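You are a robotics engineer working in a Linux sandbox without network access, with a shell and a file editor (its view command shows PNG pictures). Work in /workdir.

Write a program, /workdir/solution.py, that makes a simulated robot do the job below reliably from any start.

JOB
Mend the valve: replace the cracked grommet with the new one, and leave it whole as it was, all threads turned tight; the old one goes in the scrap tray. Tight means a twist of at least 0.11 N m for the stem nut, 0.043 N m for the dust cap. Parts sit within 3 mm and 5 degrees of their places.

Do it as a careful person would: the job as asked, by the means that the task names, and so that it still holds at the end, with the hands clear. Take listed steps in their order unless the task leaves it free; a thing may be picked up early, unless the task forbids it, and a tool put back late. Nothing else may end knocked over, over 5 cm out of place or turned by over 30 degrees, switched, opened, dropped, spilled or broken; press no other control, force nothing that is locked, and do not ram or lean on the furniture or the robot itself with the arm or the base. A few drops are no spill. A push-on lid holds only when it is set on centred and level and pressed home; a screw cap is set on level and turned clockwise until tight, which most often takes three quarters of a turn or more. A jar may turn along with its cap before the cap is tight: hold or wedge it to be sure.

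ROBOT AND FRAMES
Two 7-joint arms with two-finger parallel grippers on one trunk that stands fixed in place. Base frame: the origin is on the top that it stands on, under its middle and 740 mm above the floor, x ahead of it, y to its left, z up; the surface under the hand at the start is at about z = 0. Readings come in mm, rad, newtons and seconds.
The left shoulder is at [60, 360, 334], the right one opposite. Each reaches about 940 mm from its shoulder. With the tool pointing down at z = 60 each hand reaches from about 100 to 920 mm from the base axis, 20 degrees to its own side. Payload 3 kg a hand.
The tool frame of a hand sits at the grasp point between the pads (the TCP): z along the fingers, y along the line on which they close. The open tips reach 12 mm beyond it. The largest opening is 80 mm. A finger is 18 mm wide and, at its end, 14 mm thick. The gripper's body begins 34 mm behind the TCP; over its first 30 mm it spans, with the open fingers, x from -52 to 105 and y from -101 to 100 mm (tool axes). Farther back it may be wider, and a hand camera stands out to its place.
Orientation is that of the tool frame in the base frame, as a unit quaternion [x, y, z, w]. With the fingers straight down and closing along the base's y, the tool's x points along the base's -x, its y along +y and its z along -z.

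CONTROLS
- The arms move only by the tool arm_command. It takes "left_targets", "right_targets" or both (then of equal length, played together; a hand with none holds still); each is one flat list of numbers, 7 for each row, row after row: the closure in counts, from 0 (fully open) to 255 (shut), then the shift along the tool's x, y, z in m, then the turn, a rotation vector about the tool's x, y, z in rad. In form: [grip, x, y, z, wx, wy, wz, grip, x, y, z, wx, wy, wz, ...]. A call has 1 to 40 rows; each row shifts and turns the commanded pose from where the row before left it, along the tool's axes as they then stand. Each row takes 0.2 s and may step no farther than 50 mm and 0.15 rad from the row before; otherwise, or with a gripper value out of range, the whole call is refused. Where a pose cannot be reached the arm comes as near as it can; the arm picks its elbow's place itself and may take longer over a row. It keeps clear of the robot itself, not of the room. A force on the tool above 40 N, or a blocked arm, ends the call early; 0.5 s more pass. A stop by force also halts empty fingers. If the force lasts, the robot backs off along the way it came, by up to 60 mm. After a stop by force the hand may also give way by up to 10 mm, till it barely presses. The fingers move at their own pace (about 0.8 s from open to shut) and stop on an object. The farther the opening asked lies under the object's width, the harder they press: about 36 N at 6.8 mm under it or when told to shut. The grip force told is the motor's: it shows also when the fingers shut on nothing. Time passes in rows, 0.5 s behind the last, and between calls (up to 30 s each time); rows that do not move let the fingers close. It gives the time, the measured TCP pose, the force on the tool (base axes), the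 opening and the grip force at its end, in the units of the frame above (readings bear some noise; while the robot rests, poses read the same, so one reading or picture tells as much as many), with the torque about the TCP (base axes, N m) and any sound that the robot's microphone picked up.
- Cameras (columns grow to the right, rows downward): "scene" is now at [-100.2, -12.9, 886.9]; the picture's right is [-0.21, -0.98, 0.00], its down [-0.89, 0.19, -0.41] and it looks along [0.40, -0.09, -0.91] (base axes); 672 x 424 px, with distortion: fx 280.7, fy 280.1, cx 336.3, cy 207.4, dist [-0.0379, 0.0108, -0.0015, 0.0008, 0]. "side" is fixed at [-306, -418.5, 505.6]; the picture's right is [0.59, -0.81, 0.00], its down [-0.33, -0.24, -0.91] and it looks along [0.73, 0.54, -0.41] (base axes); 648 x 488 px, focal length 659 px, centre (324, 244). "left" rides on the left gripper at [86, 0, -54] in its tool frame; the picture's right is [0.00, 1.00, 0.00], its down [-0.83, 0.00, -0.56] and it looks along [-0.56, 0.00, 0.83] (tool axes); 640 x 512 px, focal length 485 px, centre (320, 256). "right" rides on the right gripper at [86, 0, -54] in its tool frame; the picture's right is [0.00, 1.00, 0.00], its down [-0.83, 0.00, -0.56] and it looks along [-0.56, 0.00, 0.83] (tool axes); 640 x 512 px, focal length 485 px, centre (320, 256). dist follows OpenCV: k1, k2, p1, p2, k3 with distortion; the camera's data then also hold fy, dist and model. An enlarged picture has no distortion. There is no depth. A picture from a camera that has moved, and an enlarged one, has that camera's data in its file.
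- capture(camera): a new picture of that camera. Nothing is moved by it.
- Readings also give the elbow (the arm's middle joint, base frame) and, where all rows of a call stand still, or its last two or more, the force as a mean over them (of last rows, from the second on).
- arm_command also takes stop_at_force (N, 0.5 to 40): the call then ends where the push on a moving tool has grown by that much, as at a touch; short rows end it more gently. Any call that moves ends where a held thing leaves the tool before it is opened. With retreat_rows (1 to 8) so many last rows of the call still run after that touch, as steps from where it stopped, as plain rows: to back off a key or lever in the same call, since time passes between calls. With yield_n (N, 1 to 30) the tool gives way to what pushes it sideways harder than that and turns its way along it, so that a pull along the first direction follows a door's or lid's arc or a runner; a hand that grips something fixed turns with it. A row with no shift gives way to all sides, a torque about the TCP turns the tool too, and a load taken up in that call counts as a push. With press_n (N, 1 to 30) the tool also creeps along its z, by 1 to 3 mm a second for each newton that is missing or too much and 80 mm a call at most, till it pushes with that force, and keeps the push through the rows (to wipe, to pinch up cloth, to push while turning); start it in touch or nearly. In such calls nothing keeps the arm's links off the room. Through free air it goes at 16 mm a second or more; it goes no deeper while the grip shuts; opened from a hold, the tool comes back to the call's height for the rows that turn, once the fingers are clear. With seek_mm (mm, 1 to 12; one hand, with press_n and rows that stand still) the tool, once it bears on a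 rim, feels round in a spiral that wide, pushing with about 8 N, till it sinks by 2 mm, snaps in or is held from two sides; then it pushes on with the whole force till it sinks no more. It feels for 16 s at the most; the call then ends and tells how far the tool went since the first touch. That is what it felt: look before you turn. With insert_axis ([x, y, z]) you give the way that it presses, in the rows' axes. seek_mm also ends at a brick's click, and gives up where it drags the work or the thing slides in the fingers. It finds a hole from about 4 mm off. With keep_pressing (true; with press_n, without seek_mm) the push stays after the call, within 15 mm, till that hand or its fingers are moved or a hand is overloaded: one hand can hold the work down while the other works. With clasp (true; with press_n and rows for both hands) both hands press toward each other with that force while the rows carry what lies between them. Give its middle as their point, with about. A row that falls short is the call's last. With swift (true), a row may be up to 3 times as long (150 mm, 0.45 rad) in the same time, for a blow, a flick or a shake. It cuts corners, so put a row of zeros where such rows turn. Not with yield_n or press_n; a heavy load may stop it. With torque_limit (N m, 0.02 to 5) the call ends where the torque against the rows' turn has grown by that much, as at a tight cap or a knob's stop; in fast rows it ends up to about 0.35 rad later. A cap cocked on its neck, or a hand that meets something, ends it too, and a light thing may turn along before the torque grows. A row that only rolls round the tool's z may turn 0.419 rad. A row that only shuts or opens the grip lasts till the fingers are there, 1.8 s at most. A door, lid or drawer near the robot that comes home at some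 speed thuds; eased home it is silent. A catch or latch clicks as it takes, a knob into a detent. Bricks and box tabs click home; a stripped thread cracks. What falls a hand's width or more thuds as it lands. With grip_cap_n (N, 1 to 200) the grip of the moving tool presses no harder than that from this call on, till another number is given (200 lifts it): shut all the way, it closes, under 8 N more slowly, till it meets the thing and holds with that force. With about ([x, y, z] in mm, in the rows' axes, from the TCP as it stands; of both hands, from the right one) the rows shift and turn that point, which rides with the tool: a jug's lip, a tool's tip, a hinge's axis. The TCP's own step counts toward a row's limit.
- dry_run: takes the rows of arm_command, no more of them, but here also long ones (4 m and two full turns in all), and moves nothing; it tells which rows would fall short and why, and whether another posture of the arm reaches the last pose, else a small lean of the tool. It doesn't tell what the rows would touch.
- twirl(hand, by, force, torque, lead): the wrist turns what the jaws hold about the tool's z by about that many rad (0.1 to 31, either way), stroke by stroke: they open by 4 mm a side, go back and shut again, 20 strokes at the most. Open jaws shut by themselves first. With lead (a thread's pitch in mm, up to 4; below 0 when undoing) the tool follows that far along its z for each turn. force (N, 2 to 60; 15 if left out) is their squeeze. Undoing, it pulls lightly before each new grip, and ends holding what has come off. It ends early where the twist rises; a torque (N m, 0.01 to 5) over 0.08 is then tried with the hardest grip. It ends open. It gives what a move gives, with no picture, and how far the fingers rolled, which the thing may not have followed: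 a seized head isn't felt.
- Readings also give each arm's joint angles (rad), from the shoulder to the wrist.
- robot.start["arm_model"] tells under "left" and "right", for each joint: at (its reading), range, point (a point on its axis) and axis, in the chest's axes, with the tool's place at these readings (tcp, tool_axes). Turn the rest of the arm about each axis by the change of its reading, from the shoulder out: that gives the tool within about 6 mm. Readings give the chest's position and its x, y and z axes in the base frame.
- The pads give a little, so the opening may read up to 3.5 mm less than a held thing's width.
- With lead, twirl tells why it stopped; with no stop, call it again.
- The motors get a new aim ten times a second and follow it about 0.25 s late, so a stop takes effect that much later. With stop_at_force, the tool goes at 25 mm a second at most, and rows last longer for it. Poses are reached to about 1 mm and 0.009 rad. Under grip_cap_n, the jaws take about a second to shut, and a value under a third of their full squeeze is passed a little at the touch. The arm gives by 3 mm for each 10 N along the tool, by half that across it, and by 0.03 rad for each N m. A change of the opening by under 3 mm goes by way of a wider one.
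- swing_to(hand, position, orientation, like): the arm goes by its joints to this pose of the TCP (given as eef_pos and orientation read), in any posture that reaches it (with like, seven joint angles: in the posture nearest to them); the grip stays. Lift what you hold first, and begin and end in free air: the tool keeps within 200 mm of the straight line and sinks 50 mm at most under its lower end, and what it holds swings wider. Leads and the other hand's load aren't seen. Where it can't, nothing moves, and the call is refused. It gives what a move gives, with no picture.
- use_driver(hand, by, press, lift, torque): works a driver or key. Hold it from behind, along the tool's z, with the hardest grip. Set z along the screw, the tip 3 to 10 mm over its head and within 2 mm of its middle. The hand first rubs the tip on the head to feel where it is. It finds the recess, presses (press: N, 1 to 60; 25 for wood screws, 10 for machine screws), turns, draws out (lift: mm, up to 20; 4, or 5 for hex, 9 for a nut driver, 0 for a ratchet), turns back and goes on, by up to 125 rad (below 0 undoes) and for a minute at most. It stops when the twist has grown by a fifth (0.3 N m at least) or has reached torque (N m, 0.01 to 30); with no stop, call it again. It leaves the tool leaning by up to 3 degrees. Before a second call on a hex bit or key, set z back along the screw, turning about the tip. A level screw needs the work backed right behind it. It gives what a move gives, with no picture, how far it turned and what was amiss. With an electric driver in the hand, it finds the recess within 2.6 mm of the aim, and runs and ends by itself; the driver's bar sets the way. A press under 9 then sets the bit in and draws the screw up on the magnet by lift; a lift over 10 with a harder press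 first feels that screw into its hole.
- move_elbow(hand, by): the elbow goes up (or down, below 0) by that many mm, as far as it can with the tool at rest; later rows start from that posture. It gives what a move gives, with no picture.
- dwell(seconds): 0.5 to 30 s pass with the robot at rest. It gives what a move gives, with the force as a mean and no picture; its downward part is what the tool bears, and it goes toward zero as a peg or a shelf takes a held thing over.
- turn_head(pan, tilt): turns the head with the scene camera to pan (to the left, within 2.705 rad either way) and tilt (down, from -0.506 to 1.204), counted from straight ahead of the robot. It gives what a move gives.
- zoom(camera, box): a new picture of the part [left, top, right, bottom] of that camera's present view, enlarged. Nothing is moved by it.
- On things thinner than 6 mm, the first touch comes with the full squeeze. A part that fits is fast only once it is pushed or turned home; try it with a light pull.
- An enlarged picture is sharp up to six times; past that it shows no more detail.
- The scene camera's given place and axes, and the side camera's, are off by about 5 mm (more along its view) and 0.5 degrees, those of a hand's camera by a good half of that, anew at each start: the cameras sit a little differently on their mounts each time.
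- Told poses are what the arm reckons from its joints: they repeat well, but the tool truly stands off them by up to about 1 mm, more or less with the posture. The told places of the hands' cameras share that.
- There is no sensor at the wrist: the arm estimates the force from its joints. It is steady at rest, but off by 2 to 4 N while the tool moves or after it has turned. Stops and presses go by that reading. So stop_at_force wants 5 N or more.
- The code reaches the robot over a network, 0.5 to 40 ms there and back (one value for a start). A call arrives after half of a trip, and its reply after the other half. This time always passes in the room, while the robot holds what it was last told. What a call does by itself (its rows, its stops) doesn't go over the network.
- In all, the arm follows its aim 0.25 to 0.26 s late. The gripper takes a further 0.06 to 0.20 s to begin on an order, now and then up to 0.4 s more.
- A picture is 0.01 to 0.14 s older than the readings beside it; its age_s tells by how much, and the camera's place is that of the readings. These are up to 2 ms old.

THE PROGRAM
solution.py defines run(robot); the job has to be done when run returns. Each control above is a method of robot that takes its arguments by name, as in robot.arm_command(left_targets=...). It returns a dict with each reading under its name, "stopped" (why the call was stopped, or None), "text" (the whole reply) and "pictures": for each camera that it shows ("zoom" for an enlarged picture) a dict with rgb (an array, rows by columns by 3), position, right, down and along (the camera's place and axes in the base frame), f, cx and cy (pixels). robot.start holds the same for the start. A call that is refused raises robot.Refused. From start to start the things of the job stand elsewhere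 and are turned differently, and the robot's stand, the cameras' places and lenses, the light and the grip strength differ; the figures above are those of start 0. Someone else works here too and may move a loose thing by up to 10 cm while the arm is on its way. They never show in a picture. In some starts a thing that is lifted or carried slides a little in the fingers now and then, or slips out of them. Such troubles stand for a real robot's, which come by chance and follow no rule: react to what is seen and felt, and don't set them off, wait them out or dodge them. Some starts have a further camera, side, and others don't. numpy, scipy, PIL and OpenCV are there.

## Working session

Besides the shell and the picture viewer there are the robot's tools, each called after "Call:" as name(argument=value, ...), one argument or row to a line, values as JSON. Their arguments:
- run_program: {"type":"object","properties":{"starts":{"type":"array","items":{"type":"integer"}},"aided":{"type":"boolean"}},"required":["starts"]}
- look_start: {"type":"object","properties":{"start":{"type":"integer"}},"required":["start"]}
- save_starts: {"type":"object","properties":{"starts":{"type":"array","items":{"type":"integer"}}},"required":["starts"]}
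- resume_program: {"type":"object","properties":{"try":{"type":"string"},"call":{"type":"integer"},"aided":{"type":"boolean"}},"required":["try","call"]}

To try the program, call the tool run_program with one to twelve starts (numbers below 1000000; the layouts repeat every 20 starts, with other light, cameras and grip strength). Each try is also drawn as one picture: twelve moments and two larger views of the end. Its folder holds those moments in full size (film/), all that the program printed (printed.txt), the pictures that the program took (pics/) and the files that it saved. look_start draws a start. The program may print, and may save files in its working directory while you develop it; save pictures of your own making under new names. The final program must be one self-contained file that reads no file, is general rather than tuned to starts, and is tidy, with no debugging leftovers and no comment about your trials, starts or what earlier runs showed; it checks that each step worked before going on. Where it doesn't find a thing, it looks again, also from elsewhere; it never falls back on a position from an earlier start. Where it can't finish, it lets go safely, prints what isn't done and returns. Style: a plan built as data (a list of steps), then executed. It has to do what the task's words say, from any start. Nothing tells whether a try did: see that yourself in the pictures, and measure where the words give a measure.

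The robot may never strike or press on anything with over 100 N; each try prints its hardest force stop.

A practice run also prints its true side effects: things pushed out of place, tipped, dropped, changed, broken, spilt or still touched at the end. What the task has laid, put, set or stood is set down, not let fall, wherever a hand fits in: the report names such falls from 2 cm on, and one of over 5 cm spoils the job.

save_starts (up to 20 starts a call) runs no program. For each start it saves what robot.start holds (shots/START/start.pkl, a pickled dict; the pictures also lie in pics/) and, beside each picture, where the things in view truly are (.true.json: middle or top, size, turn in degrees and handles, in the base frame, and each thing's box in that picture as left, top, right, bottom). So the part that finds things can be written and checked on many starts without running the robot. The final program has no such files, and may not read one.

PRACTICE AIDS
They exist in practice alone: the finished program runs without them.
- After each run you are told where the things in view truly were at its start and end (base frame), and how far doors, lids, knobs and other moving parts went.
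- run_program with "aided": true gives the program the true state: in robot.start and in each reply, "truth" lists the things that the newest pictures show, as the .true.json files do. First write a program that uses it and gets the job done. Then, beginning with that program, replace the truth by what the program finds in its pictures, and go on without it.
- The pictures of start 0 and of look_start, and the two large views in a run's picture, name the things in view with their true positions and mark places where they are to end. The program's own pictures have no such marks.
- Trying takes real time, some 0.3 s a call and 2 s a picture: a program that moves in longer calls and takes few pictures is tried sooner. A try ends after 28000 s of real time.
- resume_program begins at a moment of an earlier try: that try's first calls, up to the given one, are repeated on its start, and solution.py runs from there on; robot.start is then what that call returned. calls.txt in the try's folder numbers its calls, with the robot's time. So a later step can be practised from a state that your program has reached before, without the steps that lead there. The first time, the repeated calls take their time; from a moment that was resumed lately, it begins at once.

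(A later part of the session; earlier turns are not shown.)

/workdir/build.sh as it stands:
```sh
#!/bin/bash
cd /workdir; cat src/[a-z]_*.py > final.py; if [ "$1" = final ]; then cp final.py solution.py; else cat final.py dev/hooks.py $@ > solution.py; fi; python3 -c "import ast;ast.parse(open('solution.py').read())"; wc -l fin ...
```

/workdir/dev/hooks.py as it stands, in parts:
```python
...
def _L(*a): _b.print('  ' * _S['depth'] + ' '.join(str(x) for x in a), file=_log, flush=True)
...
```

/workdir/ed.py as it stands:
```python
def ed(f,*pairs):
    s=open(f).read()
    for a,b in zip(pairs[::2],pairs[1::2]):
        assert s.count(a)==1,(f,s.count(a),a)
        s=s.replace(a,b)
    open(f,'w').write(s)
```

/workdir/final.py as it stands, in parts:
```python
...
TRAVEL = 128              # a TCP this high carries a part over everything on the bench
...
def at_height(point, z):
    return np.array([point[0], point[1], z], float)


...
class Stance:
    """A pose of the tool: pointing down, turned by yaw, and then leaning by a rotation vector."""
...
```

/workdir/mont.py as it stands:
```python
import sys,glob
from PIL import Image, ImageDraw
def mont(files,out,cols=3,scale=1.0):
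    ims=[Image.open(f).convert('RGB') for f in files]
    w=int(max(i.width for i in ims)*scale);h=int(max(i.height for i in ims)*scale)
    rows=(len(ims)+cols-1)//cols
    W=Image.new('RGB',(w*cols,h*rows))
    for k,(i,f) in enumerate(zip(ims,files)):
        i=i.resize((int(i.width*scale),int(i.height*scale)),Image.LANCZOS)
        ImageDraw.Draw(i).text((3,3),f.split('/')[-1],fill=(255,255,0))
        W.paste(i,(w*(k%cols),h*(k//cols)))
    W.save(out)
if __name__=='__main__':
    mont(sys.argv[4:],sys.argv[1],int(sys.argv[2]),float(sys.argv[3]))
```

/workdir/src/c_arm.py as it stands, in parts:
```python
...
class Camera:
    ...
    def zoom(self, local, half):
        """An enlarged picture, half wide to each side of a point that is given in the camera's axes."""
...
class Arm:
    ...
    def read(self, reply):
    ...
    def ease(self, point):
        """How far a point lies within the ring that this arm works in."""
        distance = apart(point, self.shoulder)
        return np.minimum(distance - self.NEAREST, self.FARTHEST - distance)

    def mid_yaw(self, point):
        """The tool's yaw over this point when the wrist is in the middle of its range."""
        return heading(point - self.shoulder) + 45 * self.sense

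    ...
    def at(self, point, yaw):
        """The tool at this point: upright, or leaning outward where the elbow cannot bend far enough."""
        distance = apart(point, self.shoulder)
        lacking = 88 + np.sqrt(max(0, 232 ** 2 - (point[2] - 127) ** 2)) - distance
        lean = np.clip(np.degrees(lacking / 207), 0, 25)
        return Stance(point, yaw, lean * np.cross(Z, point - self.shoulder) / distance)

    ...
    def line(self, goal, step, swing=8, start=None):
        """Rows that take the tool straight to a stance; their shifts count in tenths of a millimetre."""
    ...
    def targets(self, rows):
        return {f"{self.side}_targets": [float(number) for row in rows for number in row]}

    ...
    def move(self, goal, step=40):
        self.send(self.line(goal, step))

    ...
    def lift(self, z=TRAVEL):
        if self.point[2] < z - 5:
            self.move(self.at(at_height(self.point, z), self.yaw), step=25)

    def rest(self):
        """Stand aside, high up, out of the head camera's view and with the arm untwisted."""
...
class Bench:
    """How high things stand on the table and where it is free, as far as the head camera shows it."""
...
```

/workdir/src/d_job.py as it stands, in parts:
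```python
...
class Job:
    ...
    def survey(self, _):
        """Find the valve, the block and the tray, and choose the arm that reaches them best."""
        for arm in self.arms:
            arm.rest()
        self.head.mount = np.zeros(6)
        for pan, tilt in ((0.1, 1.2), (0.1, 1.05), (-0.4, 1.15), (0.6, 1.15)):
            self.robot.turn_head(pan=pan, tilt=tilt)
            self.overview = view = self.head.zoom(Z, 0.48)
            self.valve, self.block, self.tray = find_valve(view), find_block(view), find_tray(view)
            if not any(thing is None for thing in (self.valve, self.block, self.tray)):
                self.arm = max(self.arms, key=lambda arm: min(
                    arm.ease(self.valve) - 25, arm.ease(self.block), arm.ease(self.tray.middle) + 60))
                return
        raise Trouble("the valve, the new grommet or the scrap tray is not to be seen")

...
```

Call:
run_program(
  starts=[17,14,2,9,6,8,4,10,5,3],
  aided=true,
)

```text
start 17: the program ran to its end; ended at 17 s after 169 calls; force stops 0; side effects: none; picture: runs/019_start17/film.png
truly, at the start (base frame, mm): new grommet middle [82.0, 110.0, 20.0], turned -115.0 degrees; seat washer middle [150.0, 200.0, 68.0], turned -90.0 degrees; stem nut middle [150.0, 200.0, 78.0], turned -90.0 degrees; dust cap middle [150.0, 200.0, 97.0], turned -90.0 degrees; cracked grommet middle [150.0, 200.0, 62.0], turned -90.0 degrees; scrap top [170.0, -60.0, 4.0], turned -90.0 degrees; leaflet middle [407.0, 139.0, 133.0], turned -95.0 degrees; oil can middle [480.0, 750.0, 93.0], turned -70.0 degrees; peg stand middle [150.0, 400.0, 13.0], turned -90.0 degrees
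truly, at the end (base frame, mm): new grommet middle [82.0, 110.0, 20.0], turned -115.0 degrees; seat washer middle [150.0, 200.0, 68.0], turned -90.0 degrees; stem nut middle [150.0, 200.0, 78.0], turned -90.0 degrees; dust cap middle [150.0, 200.0, 97.0], turned -90.0 degrees; cracked grommet middle [150.0, 200.0, 62.0], turned -90.0 degrees; scrap top [170.0, -60.0, 4.0], turned -90.0 degrees; torch middle [460.0, -340.0, 22.0], turned -65.0 degrees; oil can middle [480.0, 750.0, 93.0], turned -70.0 degrees
find the valve, the new grommet and the tray: the hand has no room to turn
find the valve, the new grommet and the tray: the hand has no room to turn
find the valve, the new grommet and the tray: the hand has no room to turn
find the valve, the new grommet and the tray: the hand has no room to turn
find the valve, the new grommet and the tray: the hand has no room to turn
Not done: find the valve, the new grommet and the tray; take the dust cap off; take the stem nut off; take the seat washer off; lay the cracked grommet in the s

start 14: the program ran to its end; ended at 7 s after 6 calls; force stops 0; side effects: none; picture: runs/019_start14/film.png
truly, at the start (base frame, mm): new grommet middle [127.0, 46.0, 20.0], turned -67.0 degrees; seat washer middle [200.0, 200.0, 68.0], turned -90.0 degrees; stem nut middle [200.0, 200.0, 78.0], turned -90.0 degrees; dust cap middle [200.0, 200.0, 97.0], turned -90.0 degrees; cracked grommet middle [200.0, 200.0, 62.0], turned -90.0 degrees; scrap top [220.0, -60.0, 4.0], turned -90.0 degrees; leaflet middle [440.0, 270.0, 133.0], turned -81.0 degrees; peg stand middle [200.0, 400.0, 13.0], turned -90.0 degrees; oil can middle [530.0, 751.0, 93.0], turned -70.0 degrees
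truly, at the end (base frame, mm): new grommet middle [127.0, 46.0, 20.0], turned -67.0 degrees; seat washer middle [200.0, 200.0, 68.0], turned -90.0 degrees; stem nut middle [200.0, 200.0, 78.0], turned -90.0 degrees; dust cap middle [200.0, 200.0, 97.0], turned -90.0 degrees; cracked grommet middle [200.0, 200.0, 62.0], turned -90.0 degrees; scrap top [220.0, -60.0, 4.0], turned -90.0 degrees; leaflet middle [440.0, 270.0, 133.0], turned -81.0 degrees; torch middle [510.0, -340.0, 22.0], turned -65.0 degrees; oil can middle [530.0, 751.0, 93.0], turned -70.0 degrees
2 for share in np.linspace(0, 1, 20)):
       ~~~^^^^^^^^^^^^^^^^^^^^^^^^^^^^^^^^^^^^^^^^^^^^^^^^^^^^^^^^^^^^^^^^^^^^^^^^^^^^^^^^^^^^^^^^^^^^^^^^^^^
  File "solution.py", line 634, in <genexpr>
    if all(clearance(self.bench.tall, start.toward(goal, share), 30) > 12 for share in np.linspace(0, 1, 20)):
                     ^^^^^^^^^^^^^^^
AttributeError: 'NoneType' object has no attribute 'tall'

start 2: the program ran to its end; ended at 8 s after 7 calls; force stops 0; side effects: none; picture: runs/019_start2/film.png
truly, at the start (base frame, mm): new grommet middle [167.0, 34.0, 20.0], turned -125.0 degrees; seat washer middle [200.0, 150.0, 68.0], turned -90.0 degrees; stem nut middle [200.0, 150.0, 78.0], turned -90.0 degrees; dust cap middle [200.0, 150.0, 97.0], turned -90.0 degrees; cracked grommet middle [200.0, 150.0, 62.0], turned -90.0 degrees; scrap top [220.0, -110.0, 4.0], turned -90.0 degrees; leaflet middle [429.0, 261.0, 133.0], turned -90.0 degrees; oil can middle [530.0, 701.0, 93.0], turned -70.0 degrees; scrap tray middle [220.0, -110.0, 14.0], turned -90.0 degrees; peg stand middle [200.0, 350.0, 13.0], turned -90.0 degrees; round peg block middle [167.0, 34.0, 13.0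], turned -125.0 degrees
truly, at the end (base frame, mm): new grommet middle [167.0, 34.0, 20.0], turned -125.0 degrees; seat washer middle [200.0, 150.0, 68.0], turned -90.0 degrees; stem nut middle [200.0, 150.0, 78.0], turned -90.0 degrees; dust cap middle [200.0, 150.0, 97.0], turned -90.0 degrees; cracked grommet middle [200.0, 150.0, 62.0], turned -90.0 degrees; scrap top [220.0, -110.0, 4.0], turned -90.0 degrees; torch middle [510.0, -390.0, 22.0], turned -65.0 degrees; leaflet middle [429.0, 261.0, 133.0], turned -90.0 degrees; oil can middle [530.0, 701.0, 93.0], turned -70.0 degrees
2 for share in np.linspace(0, 1, 20)):
       ~~~^^^^^^^^^^^^^^^^^^^^^^^^^^^^^^^^^^^^^^^^^^^^^^^^^^^^^^^^^^^^^^^^^^^^^^^^^^^^^^^^^^^^^^^^^^^^^^^^^^^
  File "solution.py", line 634, in <genexpr>
    if all(clearance(self.bench.tall, start.toward(goal, share), 30) > 12 for share in np.linspace(0, 1, 20)):
                     ^^^^^^^^^^^^^^^
AttributeError: 'NoneType' object has no attribute 'tall'

start 9: the program ran to its end; ended at 7 s after 6 calls; force stops 0; side effects: none; picture: runs/019_start9/film.png
truly, at the start (base frame, mm): new grommet middle [200.0, -28.0, 20.0], turned -88.0 degrees; seat washer middle [200.0, 100.0, 68.0], turned -90.0 degrees; stem nut middle [200.0, 100.0, 78.0], turned -90.0 degrees; dust cap middle [200.0, 100.0, 97.0], turned -90.0 degrees; cracked grommet middle [200.0, 100.0, 62.0], turned -90.0 degrees; scrap top [220.0, -160.0, 4.0], turned -90.0 degrees; leaflet middle [397.0, 226.0, 133.0], turned -85.0 degrees; torch middle [510.0, -440.0, 22.0], turned -65.0 degrees; peg stand middle [200.0, 300.0, 13.0], turned -90.0 degrees
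truly, at the end (base frame, mm): new grommet middle [200.0, -28.0, 20.0], turned -88.0 degrees; seat washer middle [200.0, 100.0, 68.0], turned -90.0 degrees; stem nut middle [200.0, 100.0, 78.0], turned -90.0 degrees; dust cap middle [200.0, 100.0, 97.0], turned -90.0 degrees; cracked grommet middle [200.0, 100.0, 62.0], turned -90.0 degrees; scrap top [220.0, -160.0, 4.0], turned -90.0 degrees; torch middle [510.0, -440.0, 22.0], turned -65.0 degrees; oil can middle [530.0, 651.0, 93.0], turned -70.0 degrees; leaflet middle [397.0, 226.0, 133.0], turned -85.0 degrees
2 for share in np.linspace(0, 1, 20)):
       ~~~^^^^^^^^^^^^^^^^^^^^^^^^^^^^^^^^^^^^^^^^^^^^^^^^^^^^^^^^^^^^^^^^^^^^^^^^^^^^^^^^^^^^^^^^^^^^^^^^^^^
  File "solution.py", line 634, in <genexpr>
    if all(clearance(self.bench.tall, start.toward(goal, share), 30) > 12 for share in np.linspace(0, 1, 20)):
                     ^^^^^^^^^^^^^^^
AttributeError: 'NoneType' object has no attribute 'tall'

start 6: the program ran to its end; ended at 8 s after 7 calls; force stops 0; side effects: none; picture: runs/019_start6/film.png
truly, at the start (base frame, mm): new grommet middle [320.0, -224.0, 20.0], turned -100.0 degrees; seat washer middle [250.0, 0.0, 68.0], turned -90.0 degrees; stem nut middle [250.0, 0.0, 78.0], turned -90.0 degrees; dust cap middle [250.0, 0.0, 97.0], turned -90.0 degrees; cracked grommet middle [250.0, 0.0, 62.0], turned -90.0 degrees; scrap top [195.0, -226.0, 4.0], turned 4.0 degrees; leaflet middle [420.0, 112.0, 133.0], turned -86.0 degrees; round peg block middle [320.0, -224.0, 13.0], turned -100.0 degrees; torch middle [560.0, -540.0, 22.0], turned -65.0 degrees; scrap tray middle [195.0, -226.0, 14.0], turned 4.0 degrees
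truly, at the end (base frame, mm): new grommet middle [320.0, -224.0, 20.0], turned -100.0 degrees; seat washer middle [250.0, 0.0, 68.0], turned -90.0 degrees; stem nut middle [250.0, 0.0, 78.0], turned -90.0 degrees; dust cap middle [250.0, 0.0, 97.0], turned -90.0 degrees; cracked grommet middle [250.0, 0.0, 62.0], turned -90.0 degrees; scrap top [195.0, -226.0, 4.0], turned 4.0 degrees; oil can middle [580.0, 550.0, 93.0], turned -70.0 degrees; torch middle [560.0, -540.0, 22.0], turned -65.0 degrees
2 for share in np.linspace(0, 1, 20)):
       ~~~^^^^^^^^^^^^^^^^^^^^^^^^^^^^^^^^^^^^^^^^^^^^^^^^^^^^^^^^^^^^^^^^^^^^^^^^^^^^^^^^^^^^^^^^^^^^^^^^^^^
  File "solution.py", line 634, in <genexpr>
    if all(clearance(self.bench.tall, start.toward(goal, share), 30) > 12 for share in np.linspace(0, 1, 20)):
                     ^^^^^^^^^^^^^^^
AttributeError: 'NoneType' object has no attribute 'tall'

start 8: the program ran to its end; ended at 7 s after 7 calls; force stops 0; side effects: none; picture: runs/019_start8/film.png
truly, at the start (base frame, mm): new grommet middle [224.0, -5.0, 20.0], turned -105.0 degrees; seat washer middle [300.0, 150.0, 68.0], turned -90.0 degrees; stem nut middle [300.0, 150.0, 78.0], turned -90.0 degrees; dust cap middle [300.0, 150.0, 97.0], turned -90.0 degrees; scrap top [320.0, -110.0, 4.0], turned -90.0 degrees; leaflet middle [532.0, 60.0, 133.0], turned -106.0 degrees; oil can middle [630.0, 700.0, 93.0], turned -70.0 degrees; peg stand middle [300.0, 350.0, 13.0], turned -90.0 degrees; torch middle [610.0, -390.0, 22.0], turned -65.0 degrees
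truly, at the end (base frame, mm): new grommet middle [224.0, -5.0, 20.0], turned -105.0 degrees; seat washer middle [300.0, 150.0, 68.0], turned -90.0 degrees; stem nut middle [300.0, 150.0, 78.0], turned -90.0 degrees; dust cap middle [300.0, 150.0, 97.0], turned -90.0 degrees; cracked grommet middle [300.0, 150.0, 62.0], turned -90.0 degrees; scrap top [320.0, -110.0, 4.0], turned -90.0 degrees; torch middle [610.0, -390.0, 22.0], turned -65.0 degrees; oil can middle [630.0, 700.0, 93.0], turned -70.0 degrees; peg stand middle [300.0, 350.0, 13.0], turned -90.0 degrees
2 for share in np.linspace(0, 1, 20)):
       ~~~^^^^^^^^^^^^^^^^^^^^^^^^^^^^^^^^^^^^^^^^^^^^^^^^^^^^^^^^^^^^^^^^^^^^^^^^^^^^^^^^^^^^^^^^^^^^^^^^^^^
  File "solution.py", line 634, in <genexpr>
    if all(clearance(self.bench.tall, start.toward(goal, share), 30) > 12 for share in np.linspace(0, 1, 20)):
                     ^^^^^^^^^^^^^^^
AttributeError: 'NoneType' object has no attribute 'tall'

start 4: the program ran to its end; ended at 6 s after 6 calls; force stops 0; side effects: none; picture: runs/019_start4/film.png
truly, at the start (base frame, mm): new grommet middle [252.0, -69.0, 20.0], turned -100.0 degrees; seat washer middle [300.0, 100.0, 68.0], turned -90.0 degrees; stem nut middle [300.0, 100.0, 78.0], turned -90.0 degrees; dust cap middle [300.0, 100.0, 97.0], turned -90.0 degrees; cracked grommet middle [300.0, 100.0, 62.0], turned -90.0 degrees; scrap top [356.0, -48.0, 4.0], turned 83.0 degrees; leaflet middle [569.0, 52.0, 133.0], turned -86.0 degrees; oil can middle [630.0, 650.0, 93.0], turned -70.0 degrees
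truly, at the end (base frame, mm): new grommet middle [252.0, -69.0, 20.0], turned -100.0 degrees; seat washer middle [300.0, 100.0, 68.0], turned -90.0 degrees; stem nut middle [300.0, 100.0, 78.0], turned -90.0 degrees; dust cap middle [300.0, 100.0, 97.0], turned -90.0 degrees; cracked grommet middle [300.0, 100.0, 62.0], turned -90.0 degrees; scrap top [356.0, -48.0, 4.0], turned 83.0 degrees; torch middle [610.0, -440.0, 22.0], turned -65.0 degrees; oil can middle [630.0, 650.0, 93.0], turned -70.0 degrees
2 for share in np.linspace(0, 1, 20)):
       ~~~^^^^^^^^^^^^^^^^^^^^^^^^^^^^^^^^^^^^^^^^^^^^^^^^^^^^^^^^^^^^^^^^^^^^^^^^^^^^^^^^^^^^^^^^^^^^^^^^^^^
  File "solution.py", line 634, in <genexpr>
    if all(clearance(self.bench.tall, start.toward(goal, share), 30) > 12 for share in np.linspace(0, 1, 20)):
                     ^^^^^^^^^^^^^^^
AttributeError: 'NoneType' object has no attribute 'tall'

start 10: the program ran to its end; ended at 7 s after 7 calls; force stops 0; side effects: none; picture: runs/019_start10/film.png
truly, at the start (base frame, mm): new grommet middle [130.0, -109.0, 20.0], turned -87.0 degrees; seat washer middle [200.0, 50.0, 68.0], turned -90.0 degrees; stem nut middle [200.0, 50.0, 78.0], turned -90.0 degrees; dust cap middle [200.0, 50.0, 97.0], turned -90.0 degrees; cracked grommet middle [200.0, 50.0, 62.0], turned -90.0 degrees; scrap top [220.0, -210.0, 4.0], turned -90.0 degrees; leaflet middle [473.0, 88.0, 133.0], turned -97.0 degrees; torch middle [510.0, -490.0, 22.0], turned -65.0 degrees
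truly, at the end (base frame, mm): new grommet middle [130.0, -109.0, 20.0], turned -87.0 degrees; seat washer middle [200.0, 50.0, 68.0], turned -90.0 degrees; stem nut middle [200.0, 50.0, 78.0], turned -90.0 degrees; dust cap middle [200.0, 50.0, 97.0], turned -90.0 degrees; cracked grommet middle [200.0, 50.0, 62.0], turned -90.0 degrees; scrap top [220.0, -210.0, 4.0], turned -90.0 degrees; oil can middle [530.0, 600.0, 93.0], turned -70.0 degrees; torch middle [510.0, -490.0, 22.0], turned -65.0 degrees
2 for share in np.linspace(0, 1, 20)):
       ~~~^^^^^^^^^^^^^^^^^^^^^^^^^^^^^^^^^^^^^^^^^^^^^^^^^^^^^^^^^^^^^^^^^^^^^^^^^^^^^^^^^^^^^^^^^^^^^^^^^^^
  File "solution.py", line 634, in <genexpr>
    if all(clearance(self.bench.tall, start.toward(goal, share), 30) > 12 for share in np.linspace(0, 1, 20)):
                     ^^^^^^^^^^^^^^^
AttributeError: 'NoneType' object has no attribute 'tall'

start 5: the program ran to its end; ended at 9 s after 7 calls; force stops 0; side effects: none; picture: runs/019_start5/film.png
truly, at the start (base frame, mm): new grommet middle [144.0, -78.0, 20.0], turned -74.0 degrees; seat washer middle [200.0, 50.0, 68.0], turned -90.0 degrees; stem nut middle [200.0, 50.0, 78.0], turned -90.0 degrees; dust cap middle [200.0, 50.0, 97.0], turned -90.0 degrees; cracked grommet middle [200.0, 50.0, 62.0], turned -90.0 degrees; scrap top [220.0, -210.0, 4.0], turned -90.0 degrees; leaflet middle [406.0, 152.0, 133.0], turned -73.0 degrees; peg stand middle [200.0, 250.0, 13.0], turned -90.0 degrees; oil can middle [530.0, 600.0, 93.0], turned -70.0 degrees; torch middle [510.0, -490.0, 22.0], turned -65.0 degrees
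truly, at the end (base frame, mm): new grommet middle [144.0, -78.0, 20.0], turned -74.0 degrees; seat washer middle [200.0, 50.0, 68.0], turned -90.0 degrees; stem nut middle [200.0, 50.0, 78.0], turned -90.0 degrees; dust cap middle [200.0, 50.0, 97.0], turned -90.0 degrees; cracked grommet middle [200.0, 50.0, 62.0], turned -90.0 degrees; scrap top [220.0, -210.0, 4.0], turned -90.0 degrees; oil can middle [530.0, 600.0, 93.0], turned -70.0 degrees; torch middle [510.0, -490.0, 22.0], turned -65.0 degrees
2 for share in np.linspace(0, 1, 20)):
       ~~~^^^^^^^^^^^^^^^^^^^^^^^^^^^^^^^^^^^^^^^^^^^^^^^^^^^^^^^^^^^^^^^^^^^^^^^^^^^^^^^^^^^^^^^^^^^^^^^^^^^
  File "solution.py", line 634, in <genexpr>
    if all(clearance(self.bench.tall, start.toward(goal, share), 30) > 12 for share in np.linspace(0, 1, 20)):
                     ^^^^^^^^^^^^^^^
AttributeError: 'NoneType' object has no attribute 'tall'

start 3: the program ran to its end; ended at 10 s after 7 calls; force stops 0; side effects: none; picture: runs/019_start3/film.png
truly, at the start (base frame, mm): new grommet middle [223.0, -24.0, 20.0], turned -72.0 degrees; seat washer middle [300.0, 100.0, 68.0], turned -90.0 degrees; stem nut middle [300.0, 100.0, 78.0], turned -90.0 degrees; dust cap middle [300.0, 100.0, 97.0], turned -90.0 degrees; cracked grommet middle [300.0, 100.0, 62.0], turned -90.0 degrees; scrap top [342.0, -33.0, 4.0], turned -91.0 degrees; leaflet middle [554.0, 61.0, 133.0], turned -100.0 degrees; torch middle [610.0, -440.0, 22.0], turned -65.0 degrees; oil can middle [630.0, 650.0, 93.0], turned -70.0 degrees; peg stand middle [300.0, 300.0, 13.0], turned -90.0 degrees; scrap tray middle [342.0, -33.0, 14.0], turned -91.0 degrees
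truly, at the end (base frame, mm): new grommet middle [223.0, -24.0, 20.0], turned -72.0 degrees; seat washer middle [300.0, 100.0, 68.0], turned -90.0 degrees; stem nut middle [300.0, 100.0, 78.0], turned -90.0 degrees; dust cap middle [300.0, 100.0, 97.0], turned -90.0 degrees; cracked grommet middle [300.0, 100.0, 62.0], turned -90.0 degrees; scrap top [342.0, -33.0, 4.0], turned -91.0 degrees; torch middle [610.0, -440.0, 22.0], turned -65.0 degrees; oil can middle [630.0, 650.0, 93.0], turned -70.0 degrees
2 for share in np.linspace(0, 1, 20)):
       ~~~^^^^^^^^^^^^^^^^^^^^^^^^^^^^^^^^^^^^^^^^^^^^^^^^^^^^^^^^^^^^^^^^^^^^^^^^^^^^^^^^^^^^^^^^^^^^^^^^^^^
  File "solution.py", line 634, in <genexpr>
    if all(clearance(self.bench.tall, start.toward(goal, share), 30) > 12 for share in np.linspace(0, 1, 20)):
                     ^^^^^^^^^^^^^^^
AttributeError: 'NoneType' object has no attribute 'tall'
```

```bash
cd /workdir && head -50 runs/019_start17/log.txt | cut -c1-220; grep -n dry_run runs/019_start17/calls.txt | head -3 | cut -c1-600
```

```text
> survey None
  #1 r t1 n1 [478.8  75.9 380.1] [0.1 0.  0. ] w 80.0 ff 0.0 F [ 1  1 -1] T 0.04 q3 0.1 q4 1.76   {'new grommet': (82, 110, 20, -115, 0), 'seat washer': (150, 200, 68, -90, 0), 'stem nut': (150, 200, 78, -90, 0), 'dust c
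  #2 r t4 n14 [ 479.2 -480.9  379.7] [28.8  0.   0.4] w 80.0 ff 0.1 F [ 2 -1 -1] T 0.0 q3 -0.5 q4 2.33   {'torch': (460, -340, 22, -65, 0)}
  #3 l t6 n3 [453.3 495.7 380.3] [0.2 0.1 0. ] w 80.0 ff 0.0 F [-2 -1 -1] T -0.19 q3 -0.0 q4 2.39   
  #4 l t7 n4 [480.3 479.8 380.4] [-29.3  -0.2   0.1] w 80.0 ff 0.0 F [-4  0  0] T 0.02 q3 -0.1 q4 2.34   
> sight_valve None
  > calibrate dust cap <[153.5  207.05  96.5 ] tilt 0.0 spin 0 s 0.00>
    > stroke [153.5  207.05 135.  ] 1
      DRY  row 7, 8, 9, 10, 11, 12, 13 (row 7: the arm would meet the other arm; short by 8.
      DRY  row 7, 8, 9, 10, 11, 12, 13 (row 7: the arm would meet the other arm; short by 8.
      DRY  row 7, 8, 9, 10, 11, 12, 13 (row 7: the arm would meet the other arm; short by 8.
      DRY  row 7, 8, 9, 10, 11, 12, 13 (row 7: the arm would meet the other arm; short by 8.
      DRY  row 7, 8, 9, 10, 11, 12, 13 (row 7: the arm would meet the other arm; short by 8.
      DRY  row 7, 8, 9, 10, 11, 12, 13 (row 7: the arm would meet the other arm; short by 10
      DRY  row 7, 8, 9, 10, 11 (row 7: the arm would meet the other arm; short by 8.0 mm and
      DRY  row 7, 8, 9, 10, 11 (row 7: the arm would meet the other arm; short by 10.0 mm an
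      DRY  row 7, 8, 9, 10, 11 (row 7: the arm would meet the other arm; short by 8.0 mm and
      DRY  row 7, 8, 9, 10, 11 (row 7: the arm would meet the other arm; short by 10.0 mm an
      DRY  row 7, 8, 9, 10, 11 (row 7: the arm would meet the other arm; short by 8.0 mm and
      DRY  row 7, 8, 9, 10, 11 (row 7: the arm would meet the other arm; short by 10.0 mm an
      DRY  row 7, 8, 9, 10, 11 (row 7: the arm would meet the other arm; short by 8.0 mm and
      DRY  row 7, 8, 9, 10, 11 (row 7: the arm would meet the other arm; short by 10.0 mm an
      DRY  row 7, 8, 9, 10, 11 (row 7: the arm would meet the other arm; short by 8.0 mm and
      DRY  row 7, 8, 9, 10, 11 (row 7: the arm would meet the other arm; short by 10.0 mm an
      DRY  row 7, 8, 9, 10 (row 7: the arm would meet the other arm; short by 10.0 mm and 0.
      DRY  row 7, 8, 9, 10 (row 7: the arm would meet the other arm; short by 10.0 mm and 0.
      DRY  row 7, 8, 9, 10 (row 7: the arm would meet the other arm; short by 10.0 mm and 0.
      DRY  row 7, 8, 9, 10 (row 7: the arm would meet the other arm; short by 10.0 mm and 0.
      DRY  row 7, 8, 9, 10 (row 7: the arm would meet the other arm; short by 8.0 mm and 0.0
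      DRY  row 7, 8, 9, 10 (row 7: the arm would meet the other arm; short by 10.0 mm and 0.
      DRY  row 7, 8, 9, 10 (row 7: the arm would meet the other arm; short by 8.0 mm and 0.0
      DRY  row 7, 8, 9, 10 (row 7: the arm would meet the other arm; short by 10.0 mm and 0.
      DRY  row 7, 8, 9, 10 (row 7: the arm would meet the other arm; short by 8.0 mm and 0.0
      DRY  row 7, 8, 9, 10 (row 7: the arm would meet the other arm; short by 10.0 mm and 0.
      DRY  row 7, 8, 9, 10 (row 7: the arm would meet the other arm; short by 8.0 mm and 0.0
      DRY  row 7, 8, 9, 10 (row 7: the arm would meet the other arm; short by 10.0 mm and 0.
      DRY  row 7, 8, 9, 10 (row 7: the arm would meet the other arm; short by 8.0 mm and 0.0
      DRY  row 7, 8, 9, 10 (row 7: the arm would meet the other arm; short by 10.0 mm and 0.
      !! the hand has no room to turn
    !! the hand has no room to turn
  !! the hand has no room to turn
PRINT find the valve, the new grommet and the tray: the hand has no room to turn
> regroup None
  > empty_hand
    #37 r t9 n1 [ 480.2 -480.1  379.9] [28.9  0.2  0.1] w 80.0 ff 0.0 F [ 1 -1 -2] T 0.05 q3 -0.5 q4 2.33   
> survey None
> sight_valve None
  > calibrate dust cap <[153.5  206.96  96.5 ] tilt 0.0 spin 0 s 0.00>
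    > stroke [153.5  206.96 135.  ] 1
      DRY  row 7, 8, 9, 10, 11, 12, 13 (row 7: the arm would meet the other arm; short by 8.
7:7 8.1 s dry_run
8:8 8.1 s dry_run
9:9 8.1 s dry_run
```

View /workdir/runs/019_start17/film.png

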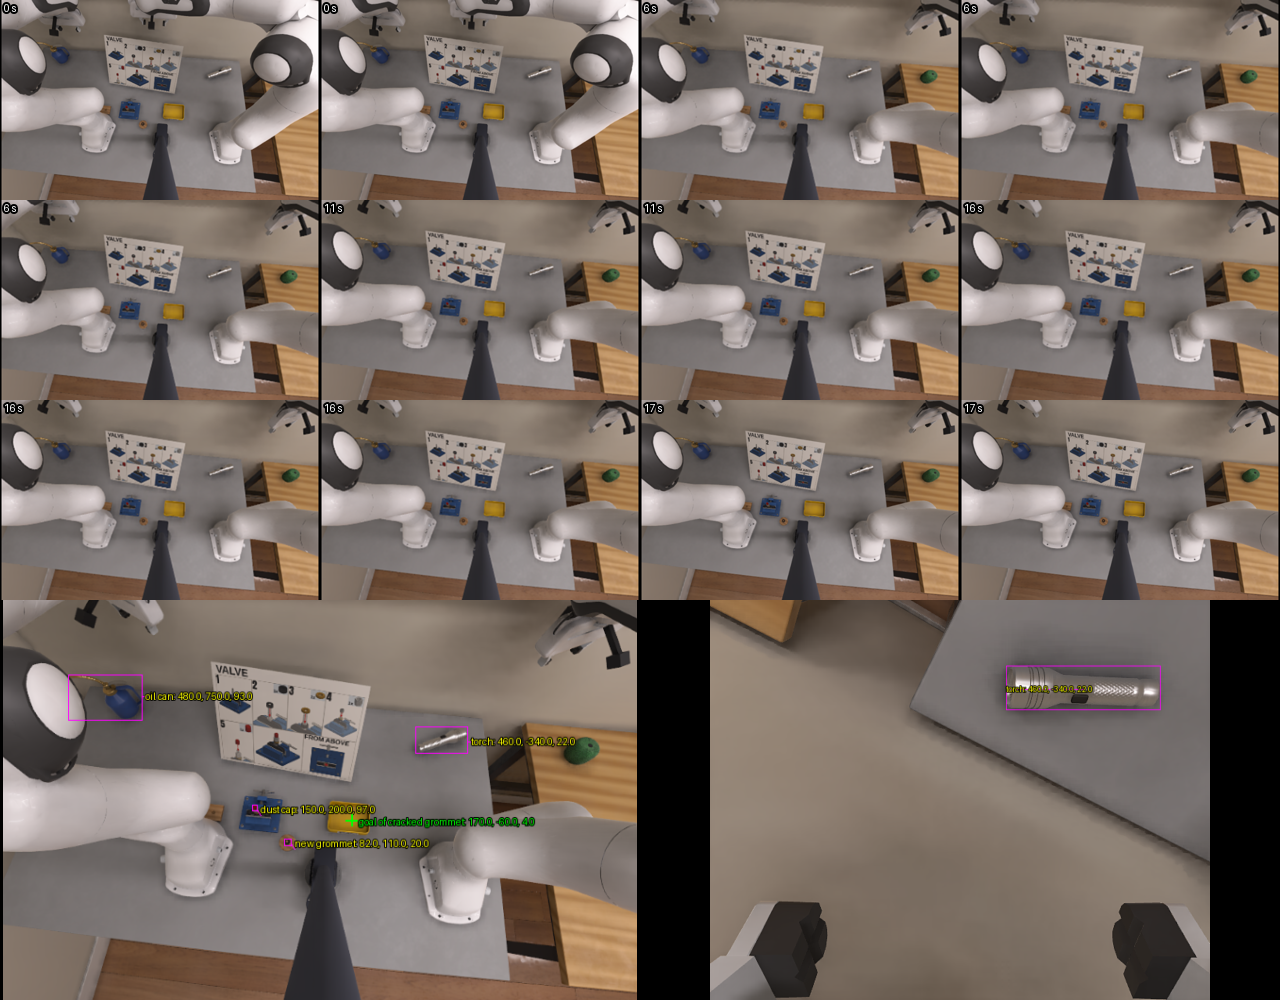

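```bash
cd /workdir && python3 - <<'P'
from ed import ed
ed('src/d_job.py', '''                    arm.ease(self.valve) - 25, arm.ease(self.block), arm.ease(self.tray.middle) + 60))
''','''                    arm.ease(self.valve) - 25, arm.ease(self.block), arm.ease(self.tray.middle) + 60))
                self.bench = Bench(view, self.valve, self.block, self.arms)
''')
P
cat > dev/x2.py <<'E'
def run(robot):
    job = Job(robot); R, L = job.arms
    R.rest(); L.rest()
    def test(arm, p, yaw):
        s = Stance(np.array(p, float), yaw)
        over = [arm.at(at_height(each.point, max(each.point[2], TRAVEL)), each.yaw) for each in (arm.stance, s)]
        mid = Stance(np.array([260., 50, 200]), yaw)
        way = [arm.stance, mid, s]
        rows = [row for a, b in zip(way, way[1:]) for row in arm.line(b, 150, 45, a)]
        t = robot.dry_run(**arm.targets(rows))['text']
        if 'fall short' not in t: return '.', t
        return ('o' if 'other arm' in t else 's' if 'itself' in t else 'x'), t
    first = True
    for place in ((480, 480, 380), (350, 680, 380), (60, 800, 380), (-200, 720, 380), (700,500,380), (60, 1000, 450)):
        place = np.array(place, float)
        try: L.move(Stance(place, L.mid_yaw(place)))
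        except Exception as e: _L('err', e)
        _L('idle', L.point, L.joints)
        mid = R.mid_yaw(np.array([150, 200, 0.]))
        for p in ((150, 200, 70), (150, 200, 103), (150, 200, 135), (150, 200, 200), (153, 207, 135), (82, 110, 28), (82, 110, 128)):
            res = [test(R, p, mid + d) for d in range(-150, 151, 20)]
            _L(p, round(mid), ''.join(r[0] for r in res))
            for r in res:
                if r[0] != '.' and first: _L(r[1]); first = False
E
./build.sh dev/x2.py
```

```text
1163 final.py
```

Call:
run_program(
  starts=[17],
  aided=true,
)

```text
start 17: the program ran to its end; ended at 25 s after 682 calls; force stops 2, the hardest at 40 N; side effects: none; picture: runs/020_start17/film.png
truly, at the start (base frame, mm): new grommet middle [82.0, 110.0, 20.0], turned -115.0 degrees; seat washer middle [150.0, 200.0, 68.0], turned -90.0 degrees; stem nut middle [150.0, 200.0, 78.0], turned -90.0 degrees; dust cap middle [150.0, 200.0, 97.0], turned -90.0 degrees; cracked grommet middle [150.0, 200.0, 62.0], turned -90.0 degrees; scrap top [170.0, -60.0, 4.0], turned -90.0 degrees; leaflet middle [407.0, 139.0, 133.0], turned -95.0 degrees; oil can middle [480.0, 750.0, 93.0], turned -70.0 degrees; peg stand middle [150.0, 400.0, 13.0], turned -90.0 degrees
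truly, at the end (base frame, mm): new grommet middle [82.0, 110.0, 20.0], turned -115.0 degrees; seat washer middle [150.0, 200.0, 68.0], turned -90.0 degrees; stem nut middle [150.0, 200.0, 78.0], turned -90.0 degrees; dust cap middle [150.0, 200.0, 97.0], turned -90.0 degrees; cracked grommet middle [150.0, 200.0, 62.0], turned -90.0 degrees; scrap top [170.0, -60.0, 4.0], turned -90.0 degrees; torch middle [460.0, -340.0, 22.0], turned -65.0 degrees
```

```bash
cd /workdir && cat runs/020_start17/log.txt
```

```text
idle [480.6 480.8 380.2] [-0.22 -0.36 -0.05  2.33 -0.02  1.18 -0.77]
(150, 200, 70) 126 .xxxx.....xxxx.x
right hand would fall short: row 7 (row 7: the arm would meet the robot's body; short by 8.0 mm and 0.0 rad; no clear posture reaches the last pose from here; it does with the tool turned by [0.017, 0.262, 0.0] rad about the base axes)
(150, 200, 103) 126 ooxxoooooooxxooo
(150, 200, 135) 126 oooooooooooooooo
(150, 200, 200) 126 oooooooooooooooo
(153, 207, 135) 126 oooooooooooooooo
(82, 110, 28) 126 x...x...x......x
(82, 110, 128) 126 x..............x
idle [350.1 678.6 379.7] [-0.5  -0.41 -0.3   2.35 -0.12  1.19 -0.68]
(150, 200, 70) 126 ooxxxoooooxxxxox
(150, 200, 103) 126 oooooooooooooooo
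(150, 200, 135) 126 oooooooooooooooo
(150, 200, 200) 126 oooooooooooooooo
(153, 207, 135) 126 oooooooooooooooo
(82, 110, 28) 126 x...x...x......x
(82, 110, 128) 126 x..............x
idle [ 59.  799.7 379.8] [-0.89 -0.45 -0.6   2.32 -0.26  1.21 -0.57]
(150, 200, 70) 126 .oxxx.....xxxx.x
(150, 200, 103) 126 ooxxoooooooxxooo
(150, 200, 135) 126 oooooooooooooooo
(150, 200, 200) 126 oooooooooooooooo
(153, 207, 135) 126 oooooooooooooooo
(82, 110, 28) 126 x...x...x......x
(82, 110, 128) 126 x..............x
idle [-199.8  720.3  380.7] [-1.23 -0.54 -0.83  2.3  -0.41  1.25 -0.45]
(150, 200, 70) 126 .xxxx.....xxxx.x
(150, 200, 103) 126 .xxxx.....xxxx..
(150, 200, 135) 126 ................
(150, 200, 200) 126 oooo....oooooo..
(153, 207, 135) 126 ................
(82, 110, 28) 126 x...x...x......x
(82, 110, 128) 126 x..............x
err stopped in row 22 (left hand): the force on the tool passed its limit at 40 N (the readings are from after the stop); the commanded pose is now the measured one
idle [545.5 540.2 378.7] [-0.39 -0.12  0.03  2.09  0.    1.18 -0.59]
(150, 200, 70) 126 ooxxxooooooxxxox
(150, 200, 103) 126 ooxxoooooooxxooo
(150, 200, 135) 126 oooooooooooooooo
(150, 200, 200) 126 oooooooooooooooo
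(153, 207, 135) 126 oooooooooooooooo
(82, 110, 28) 126 x...x..........x
(82, 110, 128) 126 x..............x
err stopped in row 15 (left hand): the force on the tool passed its limit at 40 N (the readings are from after the stop); the commanded pose is now the measured one
idle [156.8 906.4 438.7] [-0.83 -0.02 -0.56  1.81 -0.02  1.36 -0.8 ]
(150, 200, 70) 126 .xxxx.....xxxx.x
(150, 200, 103) 126 ooxxoooooooxxooo
(150, 200, 135) 126 oooooooooooooooo
(150, 200, 200) 126 oooooooooooooooo
(153, 207, 135) 126 oooooooooooooooo
(82, 110, 28) 126 x...x..........x
(82, 110, 128) 126 x..............x
```

```bash
cd /workdir && cat > dev/x2.py <<'E'
def run(robot):
    job = Job(robot); R, L = job.arms
    for arm in job.arms:
        place = at_height(arm.shoulder + [350, -150 * arm.sense, 0], 380)
        arm.lift(380); arm.move(Stance(place, arm.mid_yaw(place)))
    def test(arm, p, yaw):
        s = Stance(np.array(p, float), yaw)
        mid = Stance(np.array([260., 50, 200]), yaw)
        way = [arm.stance, mid, s]
        rows = [row for a, b in zip(way, way[1:]) for row in arm.line(b, 150, 45, a)]
        t = robot.dry_run(**arm.targets(rows))['text']
        if 'fall short' not in t: return '.', t
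        return ('o' if 'other arm' in t else 'b' if 'body' in t else 'x'), t
    m = robot.start['arm_model']['left']; _L(m)
    robot.turn_head(pan=0.1, tilt=1.2); job.head.zoom(Z, 0.48)
    place, quat = list(L.point), list(Rotation.from_matrix(L.axes).as_quat())
    for q1 in (0.5, 1.06, 1.06, 1.6):
        like = L.joints.copy(); d = q1 - like[0]; like[0] += d; like[2] -= d
        r = robot.swing_to(hand='left', position=place, orientation=quat, like=list(like)); L.read(r)
        _L('idle', L.point, L.joints, r['left_elbow'], r['time'], r['stopped'])
        mid = R.mid_yaw(np.array([150, 200, 0.]))
        for p in ((150, 200, 70), (150, 200, 85), (150, 200, 103), (150, 200, 128), (150, 200, 200), (160, 220, 135)):
            res = [test(R, p, mid + d) for d in range(-90, 91, 10)]
            _L(p, round(mid), ''.join(r[0] for r in res))
        job.head.zoom(Z, 0.48)
E
./build.sh dev/x2.py
```

```text
1163 final.py
```

Call:
run_program(
  starts=[17],
  aided=true,
)

```text
start 17: the program ran to its end; ended at 14 s after 470 calls; force stops 0; side effects: none; picture: runs/021_start17/film.png
truly, at the start (base frame, mm): new grommet middle [82.0, 110.0, 20.0], turned -115.0 degrees; seat washer middle [150.0, 200.0, 68.0], turned -90.0 degrees; stem nut middle [150.0, 200.0, 78.0], turned -90.0 degrees; dust cap middle [150.0, 200.0, 97.0], turned -90.0 degrees; cracked grommet middle [150.0, 200.0, 62.0], turned -90.0 degrees; scrap top [170.0, -60.0, 4.0], turned -90.0 degrees; leaflet middle [407.0, 139.0, 133.0], turned -95.0 degrees; oil can middle [480.0, 750.0, 93.0], turned -70.0 degrees; peg stand middle [150.0, 400.0, 13.0], turned -90.0 degrees
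truly, at the end (base frame, mm): new grommet middle [82.0, 110.0, 20.0], turned -115.0 degrees; seat washer middle [150.0, 200.0, 68.0], turned -90.0 degrees; stem nut middle [150.0, 200.0, 78.0], turned -90.0 degrees; dust cap middle [150.0, 200.0, 97.0], turned -90.0 degrees; cracked grommet middle [150.0, 200.0, 62.0], turned -90.0 degrees; scrap top [170.0, -60.0, 4.0], turned -90.0 degrees; torch middle [460.0, -340.0, 22.0], turned -65.0 degrees; oil can middle [480.0, 750.0, 93.0], turned -70.0 degrees; ball of twine middle [460.0, -790.0, 35.0], turned -90.0 degrees
```

```bash
cd /workdir && cat runs/021_start17/log.txt; python3 mont.py pics/a.png 3 0.7 runs/021_start17/pics/*zoom.png
```

```text
{'at': [-0.33266, -0.38537, 0.00105, 2.5049, 0.00017, 1.02398, -0.32882], 'range': [[-2.86234, 2.86234], [-1.72788, 1.72788], [-2.86234, 2.86234], [0.10472, 3.03687], [-2.86234, 2.86234], [-0.57596, 3.12414], [-3.64774, 2.07694]], 'point': [[60.0, 360.0, 0.0], [60.0, 360.0, 0.0], [-52.3, 321.2, 292.9], [20.0, 346.1, 323.9], [370.4, 466.9, 194.0], [370.4, 466.9, 194.0], [453.4, 495.5, 86.8]], 'axis': [[0.0, 0.0, -1.0], [-0.3266, 0.9452, 0.0], [0.3553, 0.1228, -0.9267], [-0.3257, 0.9455, 0.0004], [-0.8066, -0.2781, 0.5216], [-0.3259, 0.9454, 0.0001], [0.0019, 0.0005, 1.0]], 'slides': [False, False, False, False, False, False, False], 'tcp': [453.2, 495.4, -13.2], 'tool_axes': [[-1.0, -0.003, 0.0019], [-0.003, 1.0, -0.0005], [-0.0019, -0.0005, -1.0]]}
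idle [410.1 509.8 380.1] [ 0.3  -0.68 -0.6   2.47 -0.37  1.28 -0.45] [-65.1, 447.8, 622.1] 9.6 None
(150, 200, 70) 126 bbb...........bbbbb
(150, 200, 85) 126 bbb...........bbbbb
(150, 200, 103) 126 bbb...........bbbbb
(150, 200, 128) 126 ...................
(150, 200, 200) 126 oooo.............oo
(160, 220, 135) 126 ...................
idle [410.1 509.4 380.2] [ 0.92 -1.16 -0.93  2.41 -0.83  1.63 -0.03] [-50.0, 614.9, 506.1] 11.6 None
(150, 200, 70) 126 bbb...........bbbbb
(150, 200, 85) 126 bbb...........bbbbb
(150, 200, 103) 126 bbb...........bbbbb
(150, 200, 128) 126 ...................
(150, 200, 200) 126 ...................
(160, 220, 135) 126 ...................
idle [409.9 509.5 380. ] [ 0.92 -1.16 -0.93  2.41 -0.83  1.63 -0.03] [-51.1, 614.0, 507.0] 12.6 None
(150, 200, 70) 126 bbb...........bbbbb
(150, 200, 85) 126 bbb...........bbbbb
(150, 200, 103) 126 bbb...........bbbbb
(150, 200, 128) 126 ...................
(150, 200, 200) 126 ...................
(160, 220, 135) 126 ...................
idle [409.9 509.5 380. ] [ 0.92 -1.16 -0.93  2.41 -0.83  1.63 -0.03] [-51.1, 614.0, 507.0] 13.6 None
(150, 200, 70) 126 bbb...........bbbbb
(150, 200, 85) 126 bbb...........bbbbb
(150, 200, 103) 126 bbb...........bbbbb
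(150, 200, 128) 126 ...................
(150, 200, 200) 126 ...................
(160, 220, 135) 126 ...................
```

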